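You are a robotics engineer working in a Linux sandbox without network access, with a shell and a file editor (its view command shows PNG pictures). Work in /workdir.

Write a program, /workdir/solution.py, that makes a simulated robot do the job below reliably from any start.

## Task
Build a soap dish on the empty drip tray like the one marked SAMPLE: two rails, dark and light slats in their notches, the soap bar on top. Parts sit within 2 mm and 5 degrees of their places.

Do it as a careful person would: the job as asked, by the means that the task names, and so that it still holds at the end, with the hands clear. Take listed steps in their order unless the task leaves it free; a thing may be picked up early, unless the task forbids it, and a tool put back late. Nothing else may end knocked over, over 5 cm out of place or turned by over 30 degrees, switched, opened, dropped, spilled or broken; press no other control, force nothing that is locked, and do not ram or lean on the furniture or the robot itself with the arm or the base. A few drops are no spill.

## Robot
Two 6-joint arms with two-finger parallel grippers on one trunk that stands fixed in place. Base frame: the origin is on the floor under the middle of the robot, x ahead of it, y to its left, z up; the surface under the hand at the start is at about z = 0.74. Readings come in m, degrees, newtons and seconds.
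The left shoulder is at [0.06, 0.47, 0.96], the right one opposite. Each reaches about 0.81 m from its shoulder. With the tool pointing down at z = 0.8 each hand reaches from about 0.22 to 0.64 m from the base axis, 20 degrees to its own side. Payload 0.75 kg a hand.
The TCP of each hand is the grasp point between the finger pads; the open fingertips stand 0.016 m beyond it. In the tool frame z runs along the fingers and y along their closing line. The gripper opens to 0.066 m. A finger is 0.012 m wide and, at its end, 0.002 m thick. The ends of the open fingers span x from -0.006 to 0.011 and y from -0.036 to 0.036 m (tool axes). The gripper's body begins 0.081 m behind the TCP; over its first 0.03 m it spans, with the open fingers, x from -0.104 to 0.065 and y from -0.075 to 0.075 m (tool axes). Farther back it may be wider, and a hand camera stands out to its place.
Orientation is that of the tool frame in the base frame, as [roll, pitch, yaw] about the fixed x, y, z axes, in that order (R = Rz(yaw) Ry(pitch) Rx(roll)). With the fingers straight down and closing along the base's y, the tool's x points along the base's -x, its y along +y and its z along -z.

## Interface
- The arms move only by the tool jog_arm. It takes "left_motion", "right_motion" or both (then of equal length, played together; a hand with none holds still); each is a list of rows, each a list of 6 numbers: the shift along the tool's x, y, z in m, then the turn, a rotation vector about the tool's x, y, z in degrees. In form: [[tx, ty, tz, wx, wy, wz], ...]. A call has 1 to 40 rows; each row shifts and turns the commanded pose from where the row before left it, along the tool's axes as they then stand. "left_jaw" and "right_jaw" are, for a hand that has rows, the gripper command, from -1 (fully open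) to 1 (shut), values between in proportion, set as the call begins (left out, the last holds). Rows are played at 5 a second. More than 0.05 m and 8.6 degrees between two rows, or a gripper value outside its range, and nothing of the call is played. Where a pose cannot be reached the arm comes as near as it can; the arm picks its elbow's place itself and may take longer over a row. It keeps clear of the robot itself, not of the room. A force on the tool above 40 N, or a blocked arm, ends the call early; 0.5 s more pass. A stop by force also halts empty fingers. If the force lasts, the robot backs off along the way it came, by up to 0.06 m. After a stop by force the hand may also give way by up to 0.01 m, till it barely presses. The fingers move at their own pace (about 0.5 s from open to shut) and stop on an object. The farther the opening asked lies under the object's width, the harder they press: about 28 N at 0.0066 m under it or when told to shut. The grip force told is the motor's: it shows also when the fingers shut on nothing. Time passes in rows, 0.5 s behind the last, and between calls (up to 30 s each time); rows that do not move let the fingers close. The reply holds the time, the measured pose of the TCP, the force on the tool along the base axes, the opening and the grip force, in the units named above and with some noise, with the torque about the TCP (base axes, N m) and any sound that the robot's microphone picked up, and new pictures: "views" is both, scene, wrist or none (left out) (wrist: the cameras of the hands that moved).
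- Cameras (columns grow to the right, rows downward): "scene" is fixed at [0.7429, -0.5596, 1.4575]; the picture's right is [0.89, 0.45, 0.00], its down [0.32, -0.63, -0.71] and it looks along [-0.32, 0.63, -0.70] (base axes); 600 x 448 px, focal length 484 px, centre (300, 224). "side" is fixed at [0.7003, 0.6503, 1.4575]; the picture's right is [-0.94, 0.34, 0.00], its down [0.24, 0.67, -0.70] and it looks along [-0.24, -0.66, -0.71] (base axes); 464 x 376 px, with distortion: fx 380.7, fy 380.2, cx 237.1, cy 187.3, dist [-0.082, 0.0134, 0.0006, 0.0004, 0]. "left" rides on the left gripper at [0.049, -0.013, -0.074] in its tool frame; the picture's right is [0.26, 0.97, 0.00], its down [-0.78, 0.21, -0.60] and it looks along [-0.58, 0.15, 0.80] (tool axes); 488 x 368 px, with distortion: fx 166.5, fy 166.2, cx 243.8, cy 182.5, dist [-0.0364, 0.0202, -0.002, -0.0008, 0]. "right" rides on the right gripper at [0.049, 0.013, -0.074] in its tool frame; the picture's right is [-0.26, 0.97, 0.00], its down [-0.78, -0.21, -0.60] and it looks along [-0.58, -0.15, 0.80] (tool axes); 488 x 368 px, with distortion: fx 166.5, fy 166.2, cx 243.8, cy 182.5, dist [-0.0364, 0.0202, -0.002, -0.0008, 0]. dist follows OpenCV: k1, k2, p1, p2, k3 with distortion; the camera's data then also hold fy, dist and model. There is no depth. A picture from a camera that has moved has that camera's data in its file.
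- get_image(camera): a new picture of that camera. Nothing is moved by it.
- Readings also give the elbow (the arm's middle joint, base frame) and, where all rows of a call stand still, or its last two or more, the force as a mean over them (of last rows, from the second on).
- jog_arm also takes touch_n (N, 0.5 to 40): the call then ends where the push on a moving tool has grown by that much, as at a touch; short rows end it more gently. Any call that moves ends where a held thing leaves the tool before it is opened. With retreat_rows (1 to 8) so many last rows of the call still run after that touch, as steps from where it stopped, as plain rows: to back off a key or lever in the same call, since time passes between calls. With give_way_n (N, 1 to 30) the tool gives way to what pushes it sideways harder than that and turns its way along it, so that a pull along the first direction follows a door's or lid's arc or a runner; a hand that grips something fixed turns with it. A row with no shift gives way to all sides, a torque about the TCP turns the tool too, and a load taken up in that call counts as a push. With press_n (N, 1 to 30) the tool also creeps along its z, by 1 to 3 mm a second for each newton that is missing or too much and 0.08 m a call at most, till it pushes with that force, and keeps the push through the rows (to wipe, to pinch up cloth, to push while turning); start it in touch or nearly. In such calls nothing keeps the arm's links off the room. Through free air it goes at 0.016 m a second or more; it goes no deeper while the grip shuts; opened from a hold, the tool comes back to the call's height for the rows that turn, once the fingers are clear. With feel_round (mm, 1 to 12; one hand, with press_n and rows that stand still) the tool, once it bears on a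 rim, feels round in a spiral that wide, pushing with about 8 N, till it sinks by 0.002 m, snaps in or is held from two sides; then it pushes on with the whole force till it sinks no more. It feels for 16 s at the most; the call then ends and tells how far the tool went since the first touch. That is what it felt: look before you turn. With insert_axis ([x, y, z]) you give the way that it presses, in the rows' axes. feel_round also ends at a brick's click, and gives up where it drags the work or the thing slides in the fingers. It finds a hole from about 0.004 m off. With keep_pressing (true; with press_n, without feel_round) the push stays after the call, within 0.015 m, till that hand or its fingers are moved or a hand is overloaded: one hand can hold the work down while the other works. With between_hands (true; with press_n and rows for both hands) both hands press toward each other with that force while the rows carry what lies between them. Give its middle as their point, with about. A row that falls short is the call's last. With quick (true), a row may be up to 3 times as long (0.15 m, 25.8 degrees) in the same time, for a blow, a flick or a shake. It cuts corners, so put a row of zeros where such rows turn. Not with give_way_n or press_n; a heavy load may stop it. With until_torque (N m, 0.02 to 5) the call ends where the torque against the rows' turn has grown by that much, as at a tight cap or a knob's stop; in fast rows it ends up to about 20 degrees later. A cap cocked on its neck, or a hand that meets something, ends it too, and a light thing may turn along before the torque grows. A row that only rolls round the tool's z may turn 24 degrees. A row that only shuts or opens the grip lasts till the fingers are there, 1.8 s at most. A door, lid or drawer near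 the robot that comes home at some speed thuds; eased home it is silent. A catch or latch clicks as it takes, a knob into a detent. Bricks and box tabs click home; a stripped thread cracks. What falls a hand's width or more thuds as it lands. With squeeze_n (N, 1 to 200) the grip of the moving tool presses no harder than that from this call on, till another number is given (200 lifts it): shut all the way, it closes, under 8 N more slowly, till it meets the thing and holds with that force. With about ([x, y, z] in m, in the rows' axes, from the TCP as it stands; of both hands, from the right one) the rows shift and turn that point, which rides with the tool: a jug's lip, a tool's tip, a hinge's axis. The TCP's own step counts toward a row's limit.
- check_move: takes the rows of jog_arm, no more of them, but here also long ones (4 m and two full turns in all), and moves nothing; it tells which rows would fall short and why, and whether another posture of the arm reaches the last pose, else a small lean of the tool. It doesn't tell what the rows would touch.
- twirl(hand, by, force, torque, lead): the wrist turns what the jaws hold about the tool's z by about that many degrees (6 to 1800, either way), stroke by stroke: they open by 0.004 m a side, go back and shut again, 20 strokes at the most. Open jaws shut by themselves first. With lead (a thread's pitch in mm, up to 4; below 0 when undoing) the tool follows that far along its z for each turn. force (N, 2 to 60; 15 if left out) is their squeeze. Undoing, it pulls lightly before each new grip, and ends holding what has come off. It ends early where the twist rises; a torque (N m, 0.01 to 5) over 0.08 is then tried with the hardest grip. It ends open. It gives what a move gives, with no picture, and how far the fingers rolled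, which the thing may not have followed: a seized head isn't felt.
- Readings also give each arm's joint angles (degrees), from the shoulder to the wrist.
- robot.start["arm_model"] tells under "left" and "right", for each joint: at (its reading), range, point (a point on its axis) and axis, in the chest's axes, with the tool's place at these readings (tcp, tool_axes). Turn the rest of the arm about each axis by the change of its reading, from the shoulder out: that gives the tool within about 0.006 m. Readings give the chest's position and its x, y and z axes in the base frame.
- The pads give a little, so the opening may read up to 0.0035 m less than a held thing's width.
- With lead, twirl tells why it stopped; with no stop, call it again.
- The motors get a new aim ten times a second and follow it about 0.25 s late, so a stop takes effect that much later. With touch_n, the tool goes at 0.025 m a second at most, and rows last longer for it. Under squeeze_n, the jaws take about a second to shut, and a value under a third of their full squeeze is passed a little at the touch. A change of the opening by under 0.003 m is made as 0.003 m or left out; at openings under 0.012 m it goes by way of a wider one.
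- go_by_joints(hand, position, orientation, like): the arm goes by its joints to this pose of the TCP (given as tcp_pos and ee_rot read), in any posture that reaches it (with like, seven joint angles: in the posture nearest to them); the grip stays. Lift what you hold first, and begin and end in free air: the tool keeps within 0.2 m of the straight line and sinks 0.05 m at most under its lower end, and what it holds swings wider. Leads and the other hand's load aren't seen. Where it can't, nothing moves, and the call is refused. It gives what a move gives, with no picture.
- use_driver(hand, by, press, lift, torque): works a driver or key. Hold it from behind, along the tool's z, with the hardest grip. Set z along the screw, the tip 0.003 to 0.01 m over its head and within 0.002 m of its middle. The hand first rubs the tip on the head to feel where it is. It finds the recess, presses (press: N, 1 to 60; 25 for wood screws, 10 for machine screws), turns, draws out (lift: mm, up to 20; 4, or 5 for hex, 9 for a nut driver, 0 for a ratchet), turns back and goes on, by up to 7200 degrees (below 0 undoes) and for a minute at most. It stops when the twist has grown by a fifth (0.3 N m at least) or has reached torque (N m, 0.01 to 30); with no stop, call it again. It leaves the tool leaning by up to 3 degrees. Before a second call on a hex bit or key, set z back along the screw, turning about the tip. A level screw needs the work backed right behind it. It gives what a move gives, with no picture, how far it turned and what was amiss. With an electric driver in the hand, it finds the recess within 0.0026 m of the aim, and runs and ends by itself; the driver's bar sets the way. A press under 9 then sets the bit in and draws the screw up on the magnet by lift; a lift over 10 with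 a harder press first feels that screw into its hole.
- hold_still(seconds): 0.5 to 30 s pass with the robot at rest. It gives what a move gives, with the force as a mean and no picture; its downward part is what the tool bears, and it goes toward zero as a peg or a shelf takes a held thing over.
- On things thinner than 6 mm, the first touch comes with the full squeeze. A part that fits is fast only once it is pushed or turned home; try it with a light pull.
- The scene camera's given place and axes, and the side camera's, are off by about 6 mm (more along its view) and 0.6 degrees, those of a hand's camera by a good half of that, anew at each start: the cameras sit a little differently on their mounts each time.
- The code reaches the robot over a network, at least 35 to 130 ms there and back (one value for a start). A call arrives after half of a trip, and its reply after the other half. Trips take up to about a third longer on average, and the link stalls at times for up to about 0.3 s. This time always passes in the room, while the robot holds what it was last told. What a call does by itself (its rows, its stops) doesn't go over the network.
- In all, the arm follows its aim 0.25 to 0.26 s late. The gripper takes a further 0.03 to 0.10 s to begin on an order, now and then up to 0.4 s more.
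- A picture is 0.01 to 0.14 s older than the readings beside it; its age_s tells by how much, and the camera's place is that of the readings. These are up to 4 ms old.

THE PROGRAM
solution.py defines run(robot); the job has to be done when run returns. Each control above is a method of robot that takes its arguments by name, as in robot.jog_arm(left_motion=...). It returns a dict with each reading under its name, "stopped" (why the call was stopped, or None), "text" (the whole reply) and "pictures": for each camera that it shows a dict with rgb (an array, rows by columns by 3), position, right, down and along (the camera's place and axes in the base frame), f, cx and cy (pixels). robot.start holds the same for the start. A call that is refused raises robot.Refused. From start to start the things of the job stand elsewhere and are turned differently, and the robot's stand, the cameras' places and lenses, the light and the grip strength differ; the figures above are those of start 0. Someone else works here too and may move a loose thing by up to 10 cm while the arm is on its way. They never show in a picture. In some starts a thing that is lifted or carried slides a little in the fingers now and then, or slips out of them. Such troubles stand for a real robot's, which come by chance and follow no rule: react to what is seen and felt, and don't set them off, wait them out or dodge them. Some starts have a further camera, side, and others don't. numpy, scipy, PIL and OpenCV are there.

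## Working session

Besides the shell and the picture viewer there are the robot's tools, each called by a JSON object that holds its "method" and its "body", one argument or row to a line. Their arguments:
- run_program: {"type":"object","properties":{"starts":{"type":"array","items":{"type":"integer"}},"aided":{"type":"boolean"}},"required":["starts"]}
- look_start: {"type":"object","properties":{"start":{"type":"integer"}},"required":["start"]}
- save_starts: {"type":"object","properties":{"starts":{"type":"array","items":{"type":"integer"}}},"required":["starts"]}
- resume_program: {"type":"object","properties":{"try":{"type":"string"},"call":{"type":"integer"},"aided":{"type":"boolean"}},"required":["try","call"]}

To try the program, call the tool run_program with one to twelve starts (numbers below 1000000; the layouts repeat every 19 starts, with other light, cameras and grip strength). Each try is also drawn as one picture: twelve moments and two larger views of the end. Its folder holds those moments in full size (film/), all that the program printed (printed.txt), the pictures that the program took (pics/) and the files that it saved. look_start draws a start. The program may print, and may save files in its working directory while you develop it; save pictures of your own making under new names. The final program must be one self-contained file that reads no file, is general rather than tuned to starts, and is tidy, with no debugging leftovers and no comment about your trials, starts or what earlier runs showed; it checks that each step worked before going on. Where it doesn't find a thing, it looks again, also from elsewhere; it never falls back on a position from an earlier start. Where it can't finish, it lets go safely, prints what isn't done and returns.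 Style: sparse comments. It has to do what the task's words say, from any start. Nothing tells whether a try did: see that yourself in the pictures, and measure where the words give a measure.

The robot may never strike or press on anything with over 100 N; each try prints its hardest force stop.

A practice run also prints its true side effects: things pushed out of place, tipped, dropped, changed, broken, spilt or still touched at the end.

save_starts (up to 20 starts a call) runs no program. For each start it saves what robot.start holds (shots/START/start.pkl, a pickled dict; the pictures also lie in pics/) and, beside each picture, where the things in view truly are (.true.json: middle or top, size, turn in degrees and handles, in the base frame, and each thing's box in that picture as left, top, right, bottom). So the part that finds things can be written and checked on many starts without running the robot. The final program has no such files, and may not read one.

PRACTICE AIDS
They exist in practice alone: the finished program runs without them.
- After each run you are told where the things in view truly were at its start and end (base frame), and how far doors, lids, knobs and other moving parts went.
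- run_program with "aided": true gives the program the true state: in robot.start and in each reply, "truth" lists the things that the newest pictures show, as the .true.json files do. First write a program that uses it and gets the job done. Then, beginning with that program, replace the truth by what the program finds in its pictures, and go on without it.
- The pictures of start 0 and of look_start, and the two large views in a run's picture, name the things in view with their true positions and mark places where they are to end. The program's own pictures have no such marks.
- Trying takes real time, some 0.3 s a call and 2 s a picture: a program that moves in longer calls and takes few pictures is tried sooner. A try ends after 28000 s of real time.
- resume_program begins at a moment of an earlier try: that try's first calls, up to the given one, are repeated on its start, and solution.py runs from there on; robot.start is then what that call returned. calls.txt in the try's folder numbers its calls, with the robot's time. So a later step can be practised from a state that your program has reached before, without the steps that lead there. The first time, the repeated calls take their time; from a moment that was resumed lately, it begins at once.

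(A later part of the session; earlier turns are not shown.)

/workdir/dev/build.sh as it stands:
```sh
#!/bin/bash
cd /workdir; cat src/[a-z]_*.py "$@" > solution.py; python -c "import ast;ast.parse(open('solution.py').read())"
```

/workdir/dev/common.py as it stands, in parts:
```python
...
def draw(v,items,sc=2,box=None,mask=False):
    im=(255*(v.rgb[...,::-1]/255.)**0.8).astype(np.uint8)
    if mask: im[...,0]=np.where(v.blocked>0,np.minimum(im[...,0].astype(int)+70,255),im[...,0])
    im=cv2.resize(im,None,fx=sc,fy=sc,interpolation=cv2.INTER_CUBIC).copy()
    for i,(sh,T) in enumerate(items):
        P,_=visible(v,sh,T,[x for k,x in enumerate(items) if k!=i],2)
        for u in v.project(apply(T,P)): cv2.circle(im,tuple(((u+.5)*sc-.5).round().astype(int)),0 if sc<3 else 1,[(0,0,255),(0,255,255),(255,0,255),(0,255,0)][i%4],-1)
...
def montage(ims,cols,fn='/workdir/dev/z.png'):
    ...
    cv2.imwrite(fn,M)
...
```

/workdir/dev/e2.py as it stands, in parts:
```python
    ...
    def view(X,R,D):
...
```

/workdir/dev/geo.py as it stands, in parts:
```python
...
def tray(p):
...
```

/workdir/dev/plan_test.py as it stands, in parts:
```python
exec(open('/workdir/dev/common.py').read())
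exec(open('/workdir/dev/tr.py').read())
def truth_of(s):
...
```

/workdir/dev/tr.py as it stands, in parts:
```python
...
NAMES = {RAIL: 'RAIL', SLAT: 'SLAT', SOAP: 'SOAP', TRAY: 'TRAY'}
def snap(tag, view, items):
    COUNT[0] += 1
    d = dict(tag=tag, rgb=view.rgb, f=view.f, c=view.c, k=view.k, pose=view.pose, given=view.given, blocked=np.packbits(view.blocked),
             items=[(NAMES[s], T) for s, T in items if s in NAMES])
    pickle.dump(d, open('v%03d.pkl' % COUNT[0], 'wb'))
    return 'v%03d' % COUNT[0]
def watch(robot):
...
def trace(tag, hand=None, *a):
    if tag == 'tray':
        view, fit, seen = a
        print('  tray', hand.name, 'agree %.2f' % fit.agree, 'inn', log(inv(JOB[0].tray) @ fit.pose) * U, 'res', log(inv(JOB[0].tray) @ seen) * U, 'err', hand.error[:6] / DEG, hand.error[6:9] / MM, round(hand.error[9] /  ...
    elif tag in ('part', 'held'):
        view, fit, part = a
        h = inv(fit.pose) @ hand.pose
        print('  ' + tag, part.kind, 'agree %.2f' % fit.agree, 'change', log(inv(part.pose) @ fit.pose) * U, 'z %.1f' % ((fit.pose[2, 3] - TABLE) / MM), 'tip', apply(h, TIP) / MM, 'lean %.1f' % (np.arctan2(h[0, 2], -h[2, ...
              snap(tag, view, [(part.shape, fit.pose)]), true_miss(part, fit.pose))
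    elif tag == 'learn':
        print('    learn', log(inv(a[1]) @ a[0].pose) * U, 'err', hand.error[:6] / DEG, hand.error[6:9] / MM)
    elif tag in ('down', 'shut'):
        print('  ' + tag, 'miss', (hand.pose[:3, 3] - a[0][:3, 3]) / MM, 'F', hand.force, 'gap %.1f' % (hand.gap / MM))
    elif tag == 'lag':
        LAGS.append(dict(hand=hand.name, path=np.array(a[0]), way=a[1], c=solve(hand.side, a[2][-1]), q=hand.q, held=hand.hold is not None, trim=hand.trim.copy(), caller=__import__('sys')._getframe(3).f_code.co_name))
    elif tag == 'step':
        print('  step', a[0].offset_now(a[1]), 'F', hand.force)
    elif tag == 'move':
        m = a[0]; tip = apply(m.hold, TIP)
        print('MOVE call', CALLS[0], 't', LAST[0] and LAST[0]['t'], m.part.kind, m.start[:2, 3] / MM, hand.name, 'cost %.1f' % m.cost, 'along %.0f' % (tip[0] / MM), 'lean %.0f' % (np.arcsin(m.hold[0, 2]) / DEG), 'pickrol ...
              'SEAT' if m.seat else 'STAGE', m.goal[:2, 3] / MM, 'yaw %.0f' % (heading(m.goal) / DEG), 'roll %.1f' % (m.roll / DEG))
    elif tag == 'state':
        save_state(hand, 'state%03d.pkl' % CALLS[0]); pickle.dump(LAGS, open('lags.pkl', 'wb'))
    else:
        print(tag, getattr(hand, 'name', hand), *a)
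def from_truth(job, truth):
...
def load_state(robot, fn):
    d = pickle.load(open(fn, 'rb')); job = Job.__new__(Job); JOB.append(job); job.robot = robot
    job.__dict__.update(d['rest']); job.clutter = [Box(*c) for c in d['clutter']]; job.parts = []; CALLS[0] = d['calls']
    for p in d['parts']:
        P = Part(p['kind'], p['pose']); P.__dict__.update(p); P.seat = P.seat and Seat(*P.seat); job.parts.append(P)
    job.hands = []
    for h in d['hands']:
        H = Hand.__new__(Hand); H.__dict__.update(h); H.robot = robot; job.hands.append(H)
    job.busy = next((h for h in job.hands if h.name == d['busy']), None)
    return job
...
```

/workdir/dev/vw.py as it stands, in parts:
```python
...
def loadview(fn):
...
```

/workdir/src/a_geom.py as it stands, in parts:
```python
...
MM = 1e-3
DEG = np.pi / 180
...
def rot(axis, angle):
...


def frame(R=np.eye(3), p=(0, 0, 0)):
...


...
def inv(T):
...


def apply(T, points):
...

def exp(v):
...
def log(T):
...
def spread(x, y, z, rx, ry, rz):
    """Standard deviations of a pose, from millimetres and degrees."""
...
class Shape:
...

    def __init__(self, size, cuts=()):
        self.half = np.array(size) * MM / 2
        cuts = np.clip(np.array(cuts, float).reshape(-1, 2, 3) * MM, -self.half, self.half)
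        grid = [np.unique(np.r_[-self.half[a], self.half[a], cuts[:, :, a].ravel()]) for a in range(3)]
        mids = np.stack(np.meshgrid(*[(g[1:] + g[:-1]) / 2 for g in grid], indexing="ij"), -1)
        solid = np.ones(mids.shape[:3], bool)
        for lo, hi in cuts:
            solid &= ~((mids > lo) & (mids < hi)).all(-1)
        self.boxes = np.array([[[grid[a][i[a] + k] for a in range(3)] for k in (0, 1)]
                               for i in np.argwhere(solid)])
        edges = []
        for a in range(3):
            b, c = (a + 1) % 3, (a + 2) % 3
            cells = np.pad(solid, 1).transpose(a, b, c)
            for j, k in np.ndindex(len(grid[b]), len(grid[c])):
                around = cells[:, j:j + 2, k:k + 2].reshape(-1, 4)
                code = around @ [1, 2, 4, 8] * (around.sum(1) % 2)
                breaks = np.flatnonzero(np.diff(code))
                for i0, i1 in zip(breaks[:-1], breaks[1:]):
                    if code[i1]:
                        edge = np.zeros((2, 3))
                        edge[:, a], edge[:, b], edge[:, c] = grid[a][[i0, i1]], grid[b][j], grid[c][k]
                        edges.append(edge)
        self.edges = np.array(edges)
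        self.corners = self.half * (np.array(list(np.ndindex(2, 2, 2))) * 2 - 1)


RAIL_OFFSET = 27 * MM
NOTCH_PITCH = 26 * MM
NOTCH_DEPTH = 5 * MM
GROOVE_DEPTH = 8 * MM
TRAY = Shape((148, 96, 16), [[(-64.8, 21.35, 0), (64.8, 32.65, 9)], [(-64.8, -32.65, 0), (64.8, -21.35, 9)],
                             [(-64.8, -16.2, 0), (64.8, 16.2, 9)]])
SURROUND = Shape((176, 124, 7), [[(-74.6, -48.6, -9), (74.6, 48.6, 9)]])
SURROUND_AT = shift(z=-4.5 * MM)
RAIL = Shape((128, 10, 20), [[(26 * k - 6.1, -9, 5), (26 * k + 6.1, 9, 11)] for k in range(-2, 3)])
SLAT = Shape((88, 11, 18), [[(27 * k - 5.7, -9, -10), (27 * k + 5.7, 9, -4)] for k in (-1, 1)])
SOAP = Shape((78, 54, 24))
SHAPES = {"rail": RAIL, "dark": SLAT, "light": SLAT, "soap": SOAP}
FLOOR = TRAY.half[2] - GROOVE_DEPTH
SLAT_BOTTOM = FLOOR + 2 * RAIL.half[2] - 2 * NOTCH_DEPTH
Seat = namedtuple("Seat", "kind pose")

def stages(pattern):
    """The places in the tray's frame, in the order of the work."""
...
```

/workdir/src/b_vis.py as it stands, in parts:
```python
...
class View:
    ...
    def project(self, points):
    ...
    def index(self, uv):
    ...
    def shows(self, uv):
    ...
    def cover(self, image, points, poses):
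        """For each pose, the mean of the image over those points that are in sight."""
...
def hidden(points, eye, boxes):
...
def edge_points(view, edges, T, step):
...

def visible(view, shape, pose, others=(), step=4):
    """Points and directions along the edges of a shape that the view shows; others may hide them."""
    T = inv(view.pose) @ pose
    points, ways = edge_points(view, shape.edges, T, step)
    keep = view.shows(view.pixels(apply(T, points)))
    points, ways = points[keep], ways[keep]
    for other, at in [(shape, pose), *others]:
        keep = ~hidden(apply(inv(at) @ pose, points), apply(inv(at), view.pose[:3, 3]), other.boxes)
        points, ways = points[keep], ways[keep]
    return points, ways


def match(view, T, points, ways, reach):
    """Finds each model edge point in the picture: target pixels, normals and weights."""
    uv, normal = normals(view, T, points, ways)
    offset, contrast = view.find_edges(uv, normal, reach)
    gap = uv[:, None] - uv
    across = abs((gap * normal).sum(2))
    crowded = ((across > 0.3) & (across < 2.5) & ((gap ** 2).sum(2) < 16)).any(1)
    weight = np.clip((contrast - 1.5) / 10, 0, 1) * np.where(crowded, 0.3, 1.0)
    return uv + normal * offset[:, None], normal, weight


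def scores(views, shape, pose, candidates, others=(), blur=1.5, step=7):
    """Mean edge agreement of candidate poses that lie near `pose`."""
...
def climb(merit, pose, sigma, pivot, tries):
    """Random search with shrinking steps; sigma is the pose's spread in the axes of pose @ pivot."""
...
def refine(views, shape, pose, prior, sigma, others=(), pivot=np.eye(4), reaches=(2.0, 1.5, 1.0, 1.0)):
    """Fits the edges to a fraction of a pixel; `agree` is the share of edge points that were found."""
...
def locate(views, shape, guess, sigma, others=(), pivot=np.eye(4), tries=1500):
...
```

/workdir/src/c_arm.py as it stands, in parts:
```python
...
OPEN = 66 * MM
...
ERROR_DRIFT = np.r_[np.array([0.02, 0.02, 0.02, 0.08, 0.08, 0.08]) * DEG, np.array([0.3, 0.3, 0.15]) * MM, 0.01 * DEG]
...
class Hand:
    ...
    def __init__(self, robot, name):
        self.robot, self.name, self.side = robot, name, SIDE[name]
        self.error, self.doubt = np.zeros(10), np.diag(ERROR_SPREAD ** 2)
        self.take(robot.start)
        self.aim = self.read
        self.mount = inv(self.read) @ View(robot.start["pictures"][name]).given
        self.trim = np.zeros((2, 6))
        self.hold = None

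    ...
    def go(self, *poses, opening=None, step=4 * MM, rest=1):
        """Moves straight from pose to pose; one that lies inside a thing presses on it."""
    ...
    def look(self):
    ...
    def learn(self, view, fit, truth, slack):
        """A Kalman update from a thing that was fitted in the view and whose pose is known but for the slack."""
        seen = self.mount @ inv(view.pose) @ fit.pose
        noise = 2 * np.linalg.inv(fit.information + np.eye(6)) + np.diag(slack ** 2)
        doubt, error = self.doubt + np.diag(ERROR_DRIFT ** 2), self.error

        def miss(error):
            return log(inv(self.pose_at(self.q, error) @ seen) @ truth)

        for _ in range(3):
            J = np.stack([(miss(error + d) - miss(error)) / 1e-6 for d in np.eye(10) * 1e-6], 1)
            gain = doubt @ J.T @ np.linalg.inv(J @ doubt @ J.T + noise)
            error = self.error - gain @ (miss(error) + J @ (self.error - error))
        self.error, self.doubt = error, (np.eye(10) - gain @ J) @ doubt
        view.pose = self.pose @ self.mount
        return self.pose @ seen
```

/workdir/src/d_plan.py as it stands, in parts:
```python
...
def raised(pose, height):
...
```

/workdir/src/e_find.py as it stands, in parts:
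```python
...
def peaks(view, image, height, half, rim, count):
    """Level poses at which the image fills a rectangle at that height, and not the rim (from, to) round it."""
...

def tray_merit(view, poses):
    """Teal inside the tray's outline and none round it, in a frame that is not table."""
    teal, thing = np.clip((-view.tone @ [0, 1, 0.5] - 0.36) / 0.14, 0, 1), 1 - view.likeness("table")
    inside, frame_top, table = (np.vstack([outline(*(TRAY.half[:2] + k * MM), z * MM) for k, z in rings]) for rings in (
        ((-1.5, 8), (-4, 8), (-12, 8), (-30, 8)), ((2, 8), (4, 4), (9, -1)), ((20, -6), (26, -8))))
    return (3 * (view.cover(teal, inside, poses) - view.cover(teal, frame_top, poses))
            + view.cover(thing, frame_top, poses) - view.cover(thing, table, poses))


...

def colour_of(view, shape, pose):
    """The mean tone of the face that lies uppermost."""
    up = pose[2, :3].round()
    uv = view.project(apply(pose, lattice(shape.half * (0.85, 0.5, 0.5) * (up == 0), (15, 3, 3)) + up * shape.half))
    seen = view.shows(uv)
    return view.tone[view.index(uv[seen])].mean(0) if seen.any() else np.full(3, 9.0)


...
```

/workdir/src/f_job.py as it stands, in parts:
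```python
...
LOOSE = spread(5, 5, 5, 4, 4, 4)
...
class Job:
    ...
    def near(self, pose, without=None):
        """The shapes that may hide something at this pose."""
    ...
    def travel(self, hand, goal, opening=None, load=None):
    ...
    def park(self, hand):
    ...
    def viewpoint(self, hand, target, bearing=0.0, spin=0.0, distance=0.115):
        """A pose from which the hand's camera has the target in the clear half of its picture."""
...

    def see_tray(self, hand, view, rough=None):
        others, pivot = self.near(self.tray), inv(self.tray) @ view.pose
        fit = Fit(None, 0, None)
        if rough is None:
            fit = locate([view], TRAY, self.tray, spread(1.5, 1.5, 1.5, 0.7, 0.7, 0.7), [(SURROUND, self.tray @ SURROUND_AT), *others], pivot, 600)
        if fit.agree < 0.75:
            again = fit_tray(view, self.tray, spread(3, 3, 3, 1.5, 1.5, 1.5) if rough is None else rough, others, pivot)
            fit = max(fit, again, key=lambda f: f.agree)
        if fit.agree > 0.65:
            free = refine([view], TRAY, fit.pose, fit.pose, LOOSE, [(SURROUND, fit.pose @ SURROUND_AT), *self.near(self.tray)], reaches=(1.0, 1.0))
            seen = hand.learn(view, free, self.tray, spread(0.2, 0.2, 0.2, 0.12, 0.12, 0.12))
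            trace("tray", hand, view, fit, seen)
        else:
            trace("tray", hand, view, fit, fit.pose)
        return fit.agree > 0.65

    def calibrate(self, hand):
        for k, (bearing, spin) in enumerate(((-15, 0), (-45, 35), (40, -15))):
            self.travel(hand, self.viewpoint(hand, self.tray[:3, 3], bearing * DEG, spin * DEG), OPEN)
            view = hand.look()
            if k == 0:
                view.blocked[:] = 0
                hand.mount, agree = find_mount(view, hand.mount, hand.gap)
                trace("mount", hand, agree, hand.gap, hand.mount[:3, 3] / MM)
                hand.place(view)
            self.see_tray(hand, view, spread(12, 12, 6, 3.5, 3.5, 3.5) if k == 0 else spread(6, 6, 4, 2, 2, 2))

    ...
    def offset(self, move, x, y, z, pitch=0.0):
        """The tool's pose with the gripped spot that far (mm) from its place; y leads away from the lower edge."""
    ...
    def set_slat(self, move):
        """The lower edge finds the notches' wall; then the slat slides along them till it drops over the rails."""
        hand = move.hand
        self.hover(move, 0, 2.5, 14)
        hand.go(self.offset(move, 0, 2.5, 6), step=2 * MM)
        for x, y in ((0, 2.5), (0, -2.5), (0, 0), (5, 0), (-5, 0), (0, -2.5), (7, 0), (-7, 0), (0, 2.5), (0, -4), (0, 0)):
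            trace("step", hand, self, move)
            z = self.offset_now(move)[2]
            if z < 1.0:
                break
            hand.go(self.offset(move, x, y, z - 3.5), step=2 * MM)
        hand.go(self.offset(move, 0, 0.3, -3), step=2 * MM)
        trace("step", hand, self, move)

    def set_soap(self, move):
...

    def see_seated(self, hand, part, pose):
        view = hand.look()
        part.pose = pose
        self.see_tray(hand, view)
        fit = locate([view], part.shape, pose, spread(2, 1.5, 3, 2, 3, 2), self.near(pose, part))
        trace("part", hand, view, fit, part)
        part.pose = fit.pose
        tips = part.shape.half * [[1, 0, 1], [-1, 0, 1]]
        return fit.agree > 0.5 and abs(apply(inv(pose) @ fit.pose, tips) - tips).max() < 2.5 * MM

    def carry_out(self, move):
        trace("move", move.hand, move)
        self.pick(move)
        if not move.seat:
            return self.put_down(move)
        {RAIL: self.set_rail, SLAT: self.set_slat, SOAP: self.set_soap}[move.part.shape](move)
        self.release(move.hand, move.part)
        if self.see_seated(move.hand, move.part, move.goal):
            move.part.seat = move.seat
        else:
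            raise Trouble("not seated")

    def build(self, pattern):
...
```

```bash
cd /workdir && sed -n 41,56p runs/015_start0/printed.txt | cut -c1-200; python dev/vw.py runs/015_start0 32 33 34 35 36 37 -c 2 -s 2 -b 100,0,420,200
```

```text
  held rail agree 0.94 change [ 0.3 -0.1 -0.2 -0.4 -0.8  0.4] z 38.9 tip [-53.6  -0.3   4.1] lean 37.2 v022 TRUE [ 522. -126.  779.] 120.0 d [-1.7  1.3 -0.1] -0.1
  tray left agree 0.84 inn [-0.4  1.3  0.2  0.1  0.1 -0.1] res [ 0.   0.1  0.2 -0.4  0.3 -0.1] err [-0.3 -0.3  0.2  3.7  0.5  2.4] [5.1 7.4 0.6] 0.29 v023
  held rail agree 0.87 change [ 0.4 -1.3  0.1  0.1 -0.2 -0.1] z 55.2 tip [-53.7  -0.2   4.4] lean 37.0 v024 TRUE [616.  31. 795.] 91.0 d [-1.  -1.1  0.2] 0.3
  tray left agree 0.83 inn [-0.  -0.1  0.  -0.2  0.1 -0.2] res [ 0.3  0.  -0.1 -0.9  0.4 -0.1] err [-0.4 -0.3  0.2  3.7  0.4  2.3] [4.  6.3 0.5] 0.36 v025
  held rail agree 0.89 change [ 0.1  0.  -0.1 -0.  -0.1 -0. ] z 41.2 tip [-53.7  -0.2   4.6] lean 36.9 v026 TRUE [616.  32. 781.] 91.0 d [-1.  -1.6  0.2] 0.0
  step [-0.4  1.6 15. ] F [-16.3   8.4   3.6]
  step [0.3 1.8 0.3] F [-22.8  12.6   5.3]
  tray left agree 0.85 inn [ 1.6 -0.7 -1.3  0.  -0.2  0.2] res [ 0.8 -0.2 -0.9  0.1 -0.1  0.2] err [-0.4 -0.3  0.2  3.7  0.5  2.2] [4.1 6.7 0.7] 0.37 v027
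  part rail agree 0.99 change [-0.4  0.5 -0.4  1.  -0.6  0.1] z 17.6 tip [-51.8   4.7  46.7] lean 30.6 v028 TRUE [616.  31. 758.] 90.0 d [-0.5 -0.6 -0.4] 0.1
MOVE call 71 t 170.4 dark [ 439. -175.] right cost 0.3 along 0 lean 38 pickroll 0 SEAT [588. -22.] yaw 0 roll 10.0
  part dark agree 0.89 change [ 3.7 -1.4 -0.1  0.   0.   0.5] z 8.9 tip [-2.9  1.4 44.8] lean 38.1 v029 TRUE [ 439. -175.  749.] -52.0 d [ 1.2 -3.8 -0.1] 0.5
    learn [ 0.1  0.  -0.1  0.3  0.4  0. ] err [ 0.   0.  -0.1  1.4  1.6 -1.1] [ 7.5 -6.1  0.8]
  part dark agree 0.86 change [ 0.1 -0.7 -0.3  0.1  0.  -0.3] z 8.7 tip [-0.1  2.5 20. ] lean 38.4 v030 TRUE [ 439. -175.  749.] -52.0 d [ 0.8 -4.3 -0.3] 0.2
    learn [-0.   0.2 -0.4  2.1 -0.2 -0.2] err [-0.   0.  -0.1  1.4  1.6 -1.2] [ 7.1 -5.6  1. ]
  down miss [0.7 0.3 1. ] F [-1.9 -2.8  1.4] gap 27.4
  shut miss [ 0.6 -0.   1. ] F [-4.8 -7.4  2.9] gap 9.9
```

View /workdir/dev/z.png

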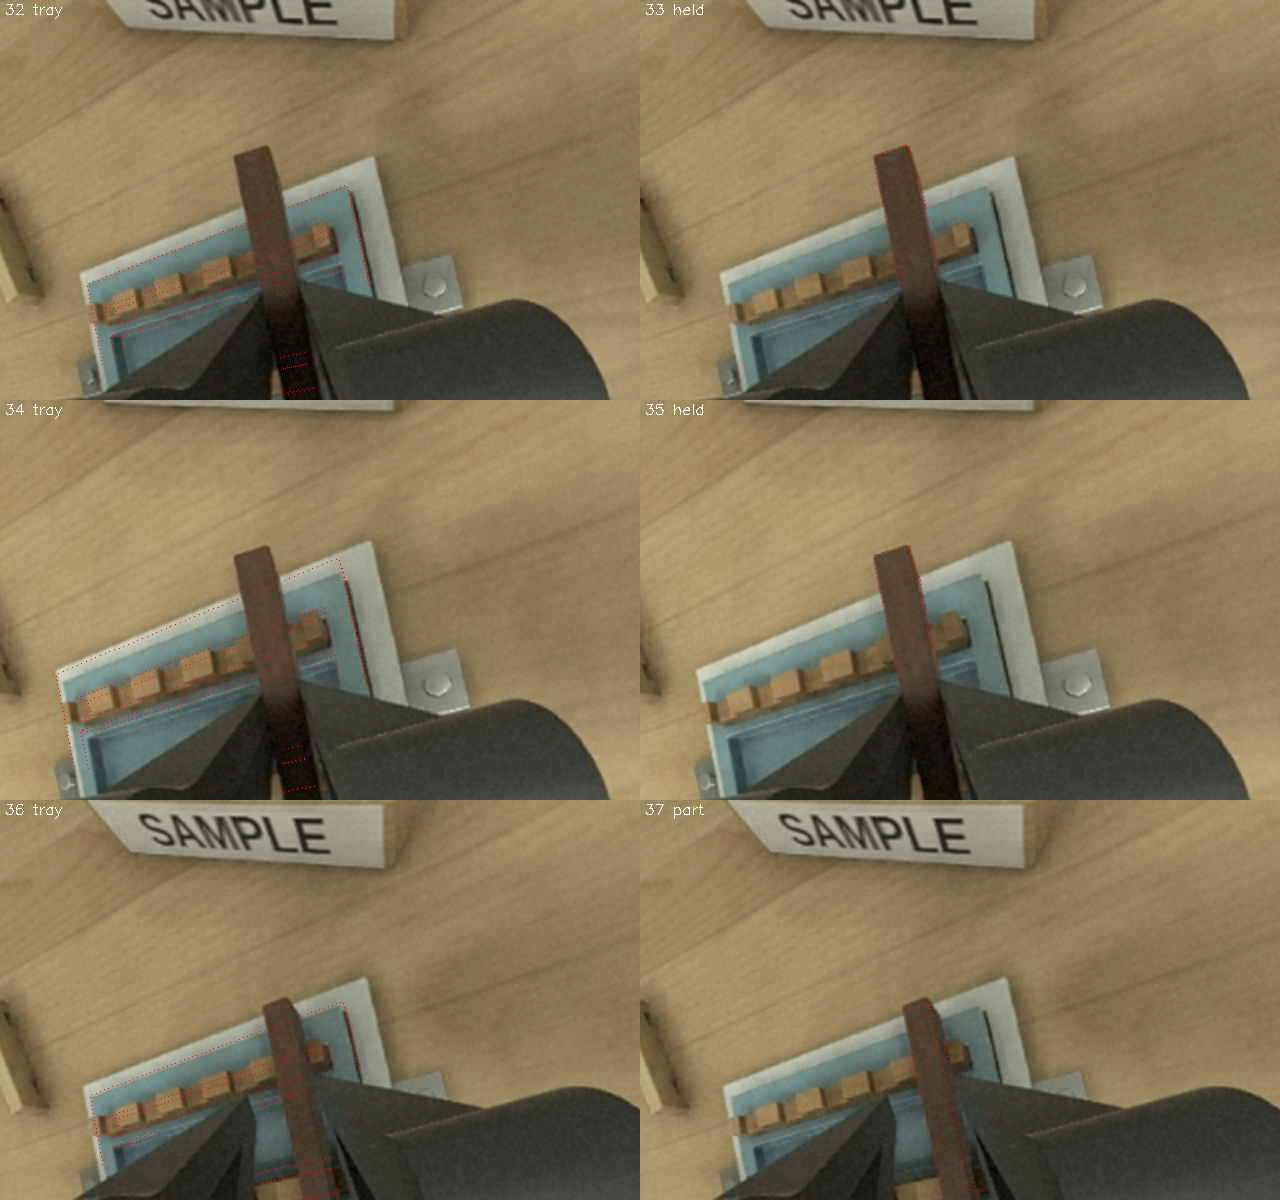

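```bash
cd /workdir && python dev/vw.py runs/015_start0 38 39 7 8 29 30 -c 3 -s 1
```

```text
(no output)
```

View /workdir/dev/z.png

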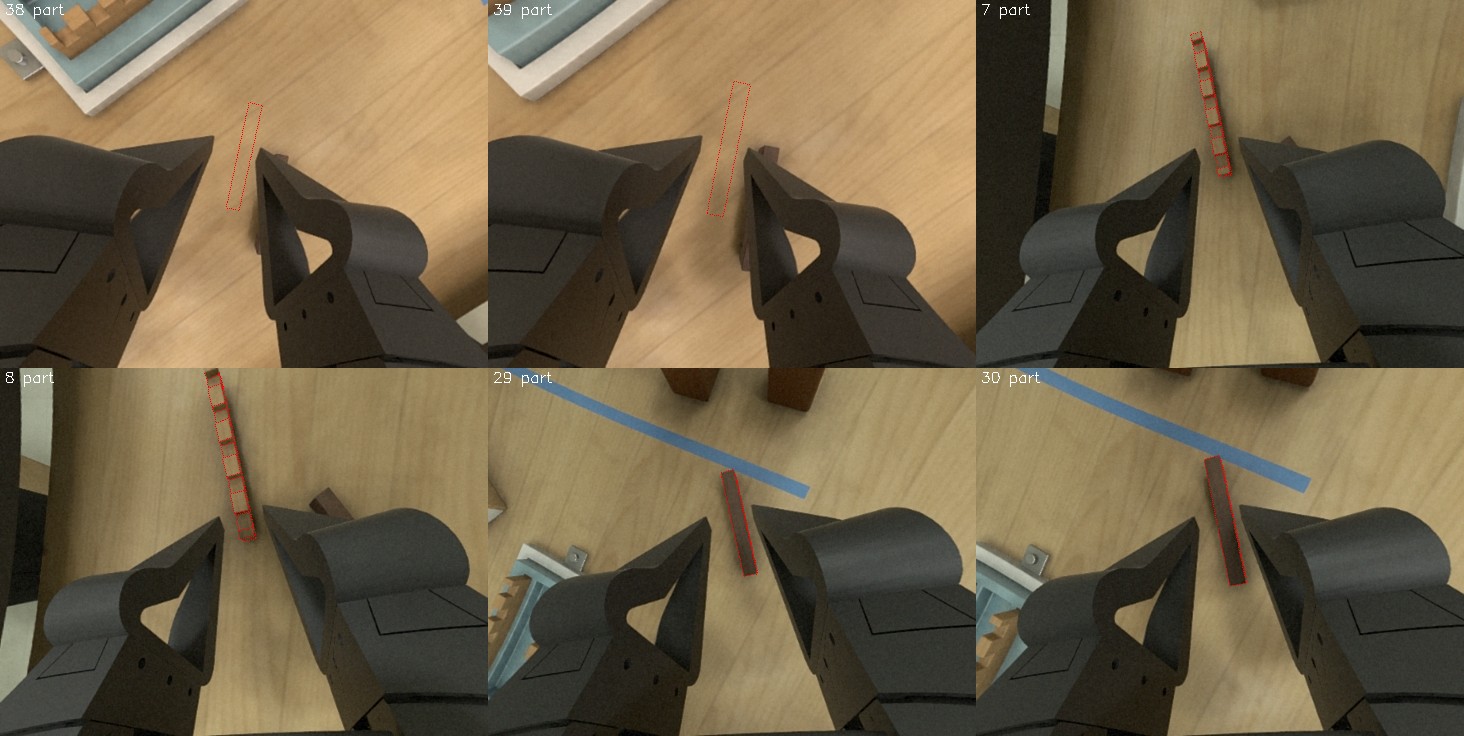

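```bash
cd /workdir && python - <<'EOF'
p='src/a_geom.py'; s=open(p).read()
s=s.replace('''        self.corners = self.half * (np.array(list(np.ndindex(2, 2, 2))) * 2 - 1)
''','''        self.corners = self.half * (np.array(list(np.ndindex(2, 2, 2))) * 2 - 1)
        ticks = [np.linspace(-h, h, 2 * int(2 * h / spacing / MM + 0.5) + 1)[1::2] for h in self.half]
        skin = []
        for a, axis in enumerate(np.eye(3)):
            points = np.array(list(product(*ticks[:a], grid[a], *ticks[a + 1:])))
            below, above = (np.pad(solid, 1)[tuple(map(np.searchsorted, grid, (points + k * axis).T))] for k in (-1e-5, 1e-5))
            skin.append(np.c_[points, np.outer(below * 1 - above, axis)][below != above])
        self.skin, self.outward = np.hsplit(np.vstack(skin), 2)


Whole = namedtuple("Whole", "edges boxes")


def joined(things):
    """Shapes whose poses are square to one another, as one."""
    return Whole(np.concatenate([apply(at, shape.edges) for shape, at in things]),
                 np.sort(np.concatenate([apply(at, shape.boxes) for shape, at in things]), axis=1))
''')
s=s.replace("def __init__(self, size, cuts=()):","def __init__(self, size, cuts=(), spacing=3.5):")
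open(p,'w').write(s)

p='src/b_vis.py'; s=open(p).read()
a=s.index("def visible("); b=s.index("def match(")
s=s[:a]+'''def in_sight(view, points, pose, things):
    """Which points, given in the frame of that pose, the view shows past the things."""
    points = apply(pose, points)
    keep = view.shows(view.project(points))
    for shape, at in things:
        keep[keep] = ~hidden(apply(inv(at), points[keep]), apply(inv(at), view.pose[:3, 3]), shape.boxes)
    return keep


def visible(view, shape, pose, others=(), step=4):
    """Points and directions along the edges of a shape that the view shows; others may hide them."""
    points, ways = edge_points(view, shape.edges, inv(view.pose) @ pose, step)
    keep = in_sight(view, points, pose, [(shape, pose), *others])
    return points[keep], ways[keep]


def thinned(points, count):
    return points[np.random.default_rng(0).permutation(len(points))[:count]]


'''+s[b:]
open(p,'w').write(s)

p='src/e_find.py'; s=open(p).read()
a=s.index("def tray_merit("); b=s.index("def colour_of(")
s=s[:a]+'''def tealness(view):
    return np.clip((-view.tone @ [0, 1, 0.5] - 0.3) / 0.16, 0, 1)


def tray_merit(view, pose, seated=(), others=(), edges=True):
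    """Judges poses near this one: teal on the tray, none on its frame and its parts, and edges where they belong."""
    round_it = [(SURROUND, SURROUND_AT), *seated]
    whole, teal = joined([(TRAY, np.eye(4)), *round_it]), tealness(view)
    own, rest = (thinned(points[in_sight(view, points, pose, [(whole, pose), *others])], 400)
                 for points in (TRAY.skin, np.vstack([apply(at, shape.skin) for shape, at in round_it])))

    def merit(poses, blur):
        colour = view.cover(teal, own, poses) - view.cover(teal, rest, poses)
        return 1.5 * colour + (scores([view], whole, pose, poses, others, min(blur, 1.5), 9) if edges else 0)
    return merit


def fit_tray(view, guess, sigma, seated=(), others=(), pivot=np.eye(4), tries=2000):
    """The tray's pose; seated parts are given in its frame, other things in the base frame."""
    close, pose = np.minimum(sigma, spread(2, 2, 3, 1.5, 1.5, 1)), guess
    if (close < sigma).any():
        pose = climb(tray_merit(view, guess, seated, others, False), guess, sigma, pivot, tries)
    pose = climb(tray_merit(view, pose, seated, others), pose, close, np.eye(4), tries // 2)
    return refine([view], joined([(TRAY, np.eye(4)), *seated]), pose, pose, np.minimum(5 * sigma, spread(5, 5, 5, 4, 4, 4)),
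                  [(SURROUND, pose @ SURROUND_AT), *others], reaches=(1.5, 1.0, 1.0, 1.0))


def find_tray(view):
    """The empty tray's pose on the table, as a fit."""
    fits = [fit_tray(view, raised(pose, TRAY.half[2]), spread(6, 6, 0.02, 0.02, 0.02, 4), tries=900)
            for pose in peaks(view, tealness(view), 2 * TRAY.half[2], TRAY.half, (18 * MM, 30 * MM), 3)]
    return max(fits, key=lambda fit: fit.agree * tray_merit(view, fit.pose)(fit.pose[None], 1.0)[0], default=None)


'''+s[b:]
open(p,'w').write(s)
EOF
cat > dev/t9.py <<'EOF'
exec(open('/workdir/dev/vw.py').read().split("if __name__")[0])
np.set_printoptions(precision=1)
run='runs/015_start0'; rails=[(RAIL,s.pose) for s in stages('ddddd')[0]]; rng=np.random.default_rng(1); ims=[]
print(len(TRAY.skin),len(RAIL.skin),len(SLAT.skin),len(SURROUND.skin))
for n,seated,held in ((1,[],None),(2,[],None),(5,[],None),(10,[],11),(12,[],13),(14,rails[:1],None),(23,rails[:1],24),(25,rails[:1],26),(27,rails,None),(32,rails,33),(34,rails,35),(36,rails,37)):
    v,items,d=loadview(f'{run}/v{n:03d}.pkl'); tray=items[0][1]
    others=loadview(f'{run}/v{held:03d}.pkl')[1] if held else []
    out=[]
    for k in range(3):
        sg=spread(12,12,6,3.5,3.5,3.5) if n<7 else spread(2,2,2,.7,.7,.7); piv=inv(tray)@v.pose if n<7 else np.eye(4)
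        g=tray@piv@exp(rng.normal(size=6)*sg)@inv(piv); t0=time.time()
        f=fit_tray(v,g,sg,seated,others,piv); out.append('%.2f %s m%.2f'%(f.agree,log(inv(tray)@f.pose)*U,tray_merit(v,f.pose,seated,others)(f.pose[None],1)[0]))
    print(n,' | '.join(out),'t %.1f'%(time.time()-t0))
    if n>=25: ims.append(draw(v,[(joined([(TRAY,np.eye(4)),*seated]),f.pose),*others],2,(100,0,420,200)))
montage(ims,2)
EOF
python dev/t9.py
```

```text
3450 694 430 1848
1 0.99 [ 0.   0.  -0.2  0.6 -0.1 -0. ] m1.85 | 0.96 [-1.8 -0.4  1.3 -0.3 -0.6 -0.2] m1.81 | 0.75 [-8.9 -0.4  7.3 -0.3 -2.5 -0.1] m1.79 t 0.8
2 0.87 [-0.2 -0.1  0.4 -0.3  0.1  0.1] m1.94 | 0.87 [ 1.5 -0.2  0.7 -1.4 -0.1  0.1] m1.76 | 0.87 [-0.2 -0.1  0.3 -0.1  0.1  0.1] m1.94 t 0.8
5 0.83 [-0.1  0.   0.2  0.4 -0.4 -0.1] m1.98 | 0.83 [-0.1  0.   0.2  0.4 -0.4 -0.1] m1.98 | 0.83 [-0.1  0.   0.2  0.4 -0.4 -0.1] m1.98 t 0.8
10 0.92 [ 1.3 -0.7  1.6  0.3 -0.1 -0.2] m1.72 | 0.92 [-0.5  0.1 -0.6  1.1  0.3 -0. ] m1.57 | 0.92 [-0.4  0.1 -0.6  1.1  0.3 -0. ] m1.57 t 0.4
12 0.91 [ 1.1 -0.3  0.8 -0.1  0.1 -0.1] m1.75 | 0.91 [ 1.2 -0.3  0.9 -0.2  0.  -0.1] m1.75 | 0.91 [ 1.2 -0.3  0.8 -0.1  0.1 -0. ] m1.74 t 0.4
14 0.91 [-0.9  0.4 -0.7  0.1  0.1  0. ] m1.80 | 0.91 [-0.9  0.4 -0.7  0.1  0.1  0. ] m1.80 | 0.91 [-0.9  0.4 -0.7  0.1  0.1  0. ] m1.80 t 0.5
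23 0.85 [-0.3  0.1 -0.  -0.2 -0.2 -0.1] m1.95 | 0.85 [-0.3  0.1 -0.  -0.2 -0.2 -0.1] m1.95 | 0.85 [-0.3  0.1 -0.  -0.2 -0.2 -0.1] m1.95 t 0.5
25 0.86 [-0.3 -0.  -0.1 -0.3 -0.2 -0.1] m1.93 | 0.86 [-0.3 -0.  -0.1 -0.3 -0.1 -0.1] m1.95 | 0.86 [-0.3 -0.  -0.1 -0.3 -0.2 -0.1] m1.93 t 0.5
27 0.82 [-0.7  0.6  0.4  0.3 -0.4  0.2] m1.93 | 0.87 [ 0.4  0.1 -1.3 -0.1 -0.9  0.2] m1.92 | 0.87 [ 0.4  0.1 -1.3 -0.1 -0.9  0.2] m1.92 t 0.7
32 0.95 [ 0.3 -0.4  0.9  0.4 -0.6 -0.2] m1.67 | 0.95 [ 0.3 -0.4  0.9  0.4 -0.6 -0.2] m1.67 | 0.95 [ 0.3 -0.4  0.9  0.3 -0.5 -0.2] m1.67 t 0.4
34 0.94 [-0.1 -3.6 -2.2 -0.1 -0.3 -0.2] m1.66 | 0.94 [-0.1 -3.7 -2.1 -0.2 -0.4 -0.2] m1.66 | 0.94 [-0.1 -3.7 -2.1 -0.2 -0.4 -0.2] m1.66 t 0.5
36 0.91 [-0.9 -0.8 -0.4  0.1 -0.5 -0.1] m1.69 | 0.91 [-0.9 -0.8 -0.4  0.1 -0.5 -0.1] m1.69 | 0.92 [-0.9 -0.8 -0.3 -0.1 -0.5 -0. ] m1.70 t 0.4
```

```bash
cd /workdir && cat > dev/t10.py <<'EOF'
exec(open('/workdir/dev/vw.py').read().split("if __name__")[0])
np.set_printoptions(precision=1)
run='runs/015_start0'; rng=np.random.default_rng(1); ims=[]
v,items,d=loadview(f'{run}/v010.pkl'); tray=items[0][1]; others=loadview(f'{run}/v011.pkl')[1]
for x in ([1.3,-.7,1.6,.3,-.1,-.2],[-.5,.1,-.6,1.1,.3,0]):
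    T=tray@exp(np.array(x)/U); f=refine([v],TRAY,T,T,LOOSE,[(SURROUND,T@SURROUND_AT),*others],reaches=(1.,1.))
    print(f.agree,log(inv(tray)@f.pose)*U,np.sqrt(np.diag(np.linalg.inv(f.information)))*U)
    ims.append(draw(v,[(TRAY,f.pose),*others,(SURROUND,f.pose@SURROUND_AT)],4,(150,0,340,200)))
montage(ims,2)
EOF
python dev/t10.py
```

```text
0.9215116279069767 [ 1.2 -0.6  1.4  0.4 -0.2 -0.2] [0.5 0.1 0.4 0.5 0.6 0.2]
0.9237536656891495 [-0.6  0.1 -0.7  1.2  0.3 -0. ] [0.6 0.1 0.4 0.6 0.6 0.2]
```

View /workdir/dev/z.png

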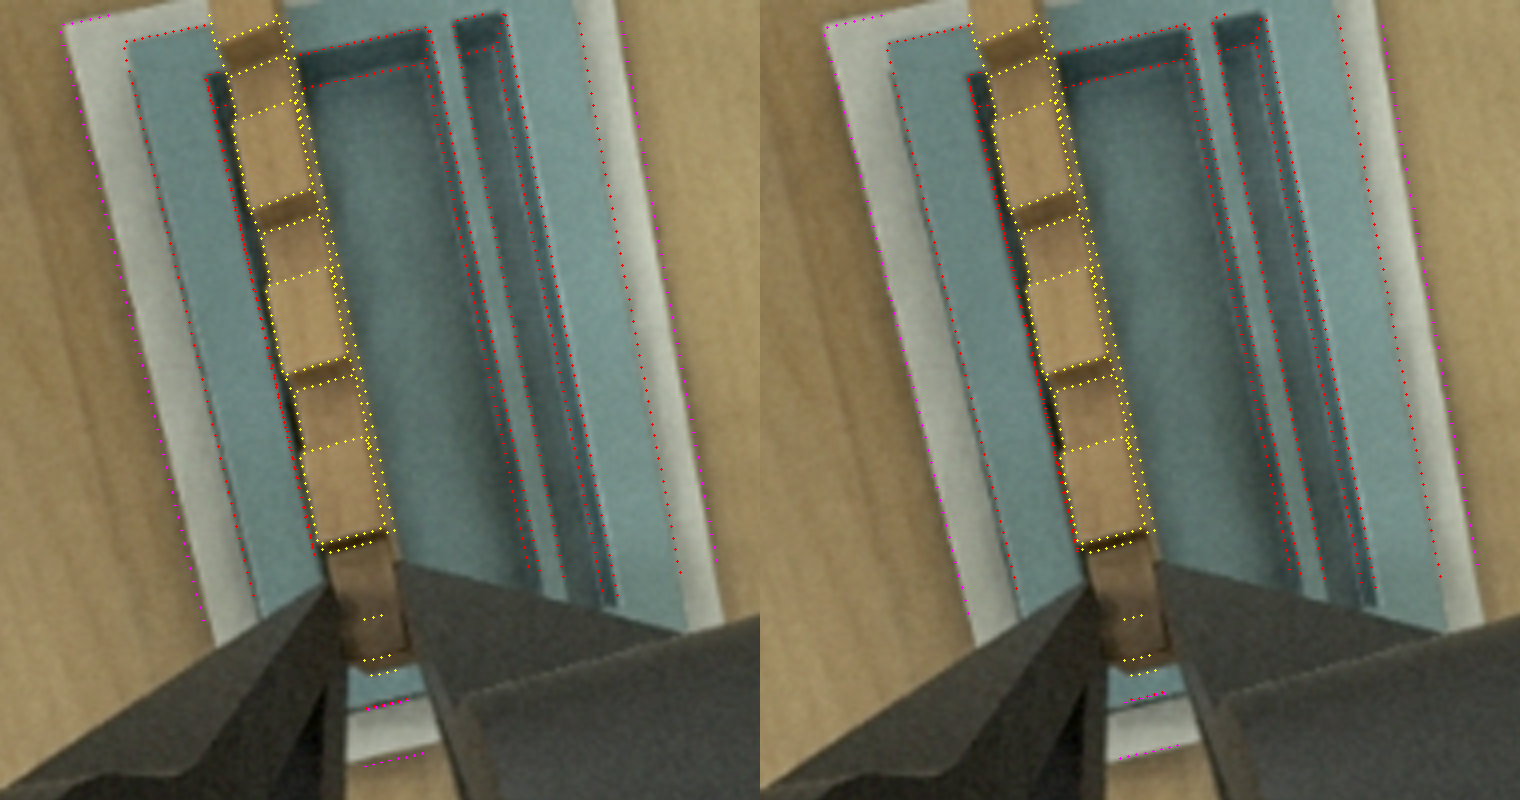

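```bash
cd /workdir && python - <<'EOF'
p='src/e_find.py'; s=open(p).read()
s=s.replace('''    return refine([view], joined([(TRAY, np.eye(4)), *seated]), pose, pose, np.minimum(5 * sigma, spread(5, 5, 5, 4, 4, 4)),
                  [(SURROUND, pose @ SURROUND_AT), *others], reaches=(1.5, 1.0, 1.0, 1.0))''','''    whole = joined([(TRAY, np.eye(4)), (SURROUND, SURROUND_AT), *seated])
    return refine([view], whole, pose, pose, np.minimum(5 * sigma, spread(5, 5, 5, 4, 4, 4)), others, reaches=(2.0, 1.5, 1.0, 1.0))''')
open(p,'w').write(s)
EOF
python dev/t9.py
```

```text
3450 694 430 1848
1 0.98 [ 0.4  0.1 -0.8  0.  -0.3  0. ] m1.83 | 0.92 [-1.6 -0.3  0.7 -0.5 -0.8 -0.2] m1.86 | 0.71 [-4.6 -0.1  4.   0.8 -1.   0.5] m1.84 t 0.9
2 0.89 [-0.  -0.2  0.4 -1.4 -0.   0.1] m1.86 | 0.90 [ 1.7 -0.2 -0.1 -1.4  0.6  0.1] m1.87 | 0.78 [ 0.4  0.2 -1.8  0.3 -0.9 -0.1] m1.90 t 0.9
5 0.83 [-1.4  0.  -2.2  0.6  0.7 -0.2] m1.97 | 0.83 [-1.4 -0.  -2.2  0.6  0.7 -0.2] m1.97 | 0.83 [-1.4  0.  -2.2  0.6  0.7 -0.2] m1.97 t 0.9
10 0.88 [ 0.  -0.5  1.  -0.6 -1.5 -0.8] m1.64 | 0.93 [-0.4  0.2 -0.8  0.2  0.3 -0. ] m1.55 | 0.92 [-0.4  0.2 -0.8  0.2  0.3 -0. ] m1.55 t 0.4
12 0.91 [ 1.3 -0.3  1.  -1.2 -0.  -0.1] m1.75 | 0.91 [ 1.3 -0.3  1.  -1.2 -0.  -0.1] m1.75 | 0.89 [ 1.1  0.5 -1.1 -0.1  1.7  0.7] m1.72 t 0.4
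14 0.91 [-0.5  0.2 -0.1 -0.2  0.   0. ] m1.77 | 0.92 [-0.5  0.2 -0.1 -0.1 -0.   0. ] m1.78 | 0.92 [-0.5  0.2 -0.1 -0.1 -0.   0. ] m1.78 t 0.6
23 0.81 [-0.4 -0.  -0.1 -0.9 -0.5  0.1] m1.98 | 0.81 [-0.4 -0.  -0.1 -0.9 -0.5  0.1] m1.98 | 0.81 [-0.4 -0.  -0.2 -0.9 -0.5  0.1] m1.98 t 0.6
25 0.80 [-0.5 -0.1 -0.4 -1.4  0.2 -0.1] m1.98 | 0.80 [-0.5 -0.1 -0.4 -1.4  0.1 -0.1] m1.98 | 0.80 [-0.5 -0.1 -0.4 -1.4  0.1 -0.1] m1.98 t 0.6
27 0.86 [ 0.5 -0.1 -1.4 -1.1 -0.6  0.1] m1.93 | 0.86 [ 0.5 -0.1 -1.4 -1.1 -0.6  0.1] m1.93 | 0.86 [ 0.5 -0.1 -1.4 -1.1 -0.6  0.1] m1.93 t 0.8
32 0.88 [-0.4  0.1 -0.5 -1.   0.4  0.2] m1.68 | 0.88 [-0.4  0.1 -0.5 -1.   0.4  0.2] m1.68 | 0.87 [-0.4  0.1 -0.5 -1.1  0.4  0.2] m1.68 t 0.5
34 0.90 [-1.  -3.3 -3.2 -1.4  0.4  0.1] m1.81 | 0.90 [-1.  -3.4 -3.1 -1.5  0.3  0.1] m1.81 | 0.91 [-1.  -3.4 -3.1 -1.5  0.3  0.1] m1.81 t 0.5
36 0.90 [-1.8 -0.2 -2.1 -1.3  0.5  0.6] m1.62 | 0.87 [-1.8 -0.2 -2.2 -1.5  0.6  0.5] m1.61 | 0.87 [-1.8 -0.2 -2.2 -1.6  0.6  0.5] m1.60 t 0.5
```

```bash
cd /workdir && python - <<'EOF'
p='src/e_find.py'; s=open(p).read()
s=s.replace('''    whole = joined([(TRAY, np.eye(4)), (SURROUND, SURROUND_AT), *seated])
    return refine([view], whole, pose, pose, np.minimum(5 * sigma, spread(5, 5, 5, 4, 4, 4)), others, reaches=(2.0, 1.5, 1.0, 1.0))''','''    return refine([view], joined([(TRAY, np.eye(4)), *seated]), pose, pose, np.minimum(5 * sigma, spread(5, 5, 5, 4, 4, 4)),
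                  [(SURROUND, pose @ SURROUND_AT), *others], reaches=(1.5, 1.0, 1.0, 1.0))''')
open(p,'w').write(s)
p='src/f_job.py'; s=open(p).read()
a=s.index("    def see_tray("); b=s.index("    def calibrate(")
s=s[:a]+'''    def see_tray(self, hand, view, rough=None):
        seated = [(p.shape, p.seat.pose) for p in self.parts if p.seat]
        others = [(p.shape, p.pose) for p in self.parts if not p.seat]
        if rough is None:
            fit = fit_tray(view, self.tray, spread(1.5, 1.5, 1.5, 0.5, 0.5, 0.5), seated, others)
        else:
            fit = fit_tray(view, self.tray, rough, seated, others, inv(self.tray) @ view.pose)
        trace("see", hand, view)
        seen = hand.learn(view, fit, self.tray, spread(0.2, 0.2, 0.2, 0.12, 0.12, 0.12)) if fit.agree > 0.7 else fit.pose
        trace("tray", hand, view, fit, seen)
        return fit.agree > 0.7

'''+s[b:]
s=s.replace('''        hand.go(self.offset(move, 0, 0.3, -3), step=2 * MM)
        trace("step", hand, self, move)
''','''        hand.go(self.offset(move, 0, 0.3, -3), step=2 * MM)
        trace("step", hand, self, move)
''')
a=s.index("    def see_seated("); b=s.index("    def carry_out(")
s=s[:a]+'''    def see_seated(self, hand, part, pose):
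        part.pose = pose
        self.travel(hand, self.viewpoint(hand, (pose[:3, 3] + self.tray[:3, 3]) / 2, -40 * DEG, 0, 0.08), OPEN)
        view = hand.look()
        self.see_tray(hand, view)
        fit = locate([view], part.shape, pose, spread(2, 1.5, 3, 2, 3, 2), self.near(pose, part))
        trace("part", hand, view, fit, part)
        part.pose = fit.pose
        tips = part.shape.half * [[1, 0, 1], [-1, 0, 1]]
        return fit.agree > 0.5 and abs(apply(inv(pose) @ fit.pose, tips) - tips).max() < 2.5 * MM

'''+s[b:]
open(p,'w').write(s)
p='src/c_arm.py'; s=open(p).read()
s=s.replace("        doubt, error = self.doubt + np.diag(ERROR_DRIFT ** 2), self.error\n","        moved = np.linalg.norm(log(inv(self.learnt_at) @ self.read) / spread(40, 40, 40, 15, 15, 25))\n        doubt, error, self.learnt_at = self.doubt + np.diag((ERROR_DRIFT * (1 + moved)) ** 2), self.error, self.read\n")
s=s.replace("        self.aim = self.read\n        self.mount","        self.aim = self.learnt_at = self.read\n        self.mount")
open(p,'w').write(s)
p='dev/tr.py'; s=open(p).read()
s=s.replace("""items=[(NAMES[s], T) for s, T in items if s in NAMES])""","""items=[(NAMES[s], T) for s, T in items if s in NAMES], truth=(LAST[0] or {}).get('truth'), call=CALLS[0], tray=JOB[0].tray, before=BEFORE[0],
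             parts=[(p.kind, p.pose, p.seat and p.seat.pose) for p in JOB[0].parts], hands=[(h.name, h.q, h.pose, h.mount, h.gap, h.hold, h.error, h.force) for h in JOB[0].hands], busy=JOB[0].busy and JOB[0].busy.name, **more)""")
s=s.replace("def snap(tag, view, items):","BEFORE = [None]\ndef snap(tag, view, items, **more):")
s=s.replace("snap(tag, view, [(part.shape, fit.pose)])","snap(tag, view, [(part.shape, fit.pose)], part=JOB[0].parts.index(part))")
s=s.replace("    elif tag == 'learn':","    elif tag == 'see':\n        BEFORE[0] = a[0].pose\n    elif tag == 'learn':")
s=s.replace("H.__dict__.update(h); H.robot = robot;","H.learnt_at = h['read']; H.__dict__.update(h); H.robot = robot;")
s+='''def kind_name(n):
    return 'rail' if 'rail' in n else 'soap' if 'soap bar' in n else n.split()[0] if 'slat' in n else None
def refresh(job):
    job.robot.get_image(camera='scene'); truth = LAST[0]['truth']
    for p in job.parts:
        T = [t for t in truth if kind_name(t['name']) == p.kind]
        if T and not p.seat:
            t = min(T, key=lambda t: np.linalg.norm(t['centre'] - p.pose[:3, 3]))
            if np.linalg.norm(t['centre'] - p.pose[:3, 3]) > .004 and not any(np.linalg.norm(t['centre'] - o.pose[:3, 3]) < .012 for o in job.parts if o is not p):
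                print('REFRESH', p.kind, p.pose[:3, 3] / MM, t); p.pose = frame(rot('z', t['yaw'] * DEG), t['centre'])
def aided_build(job, tries=4):
    for k in range(tries):
        try:
            job.build(['dark', 'light', 'dark', 'light', 'dark']); break
        except Trouble as e:
            print('TROUBLE', e); trace('state', job); h = job.busy
            if h:
                h.hold = None; h.go(raised(h.pose, .02), opening=.03); job.park(h)
            refresh(job)
    job.busy and job.park(job.busy)
'''
open(p,'w').write(s)
EOF
ls runs/015_start0/*.pkl | grep state; cat > dev/x5.py <<'EOF'


def run(robot):
    robot = watch(robot)
    job = load_state(robot, '/workdir/runs/015_start0/state071.pkl')
    aided_build(job)
EOF
cat > dev/x4.py <<'EOF'


def run(robot):
    robot = watch(robot)
    job = Job(robot); from_truth(job, robot.start['truth'])
    left, right = job.hands
    job.park(right)
    job.calibrate(left)
    job.calibrate(right)
    trace('state', job)
    aided_build(job)
EOF
dev/build.sh dev/tr.py dev/x5.py; sed -n 68,73p runs/015_start0/calls.txt
```

```text
runs/015_start0/state014.pkl
runs/015_start0/state034.pkl
runs/015_start0/state051.pkl
runs/015_start0/state071.pkl
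runs/015_start0/state095.pkl
runs/015_start0/state101.pkl
68 166.2 s jog_arm
69 167.6 s jog_arm
70 169.6 s jog_arm
71 170.4 s jog_arm
72 176.8 s jog_arm
73 182.4 s jog_arm
```

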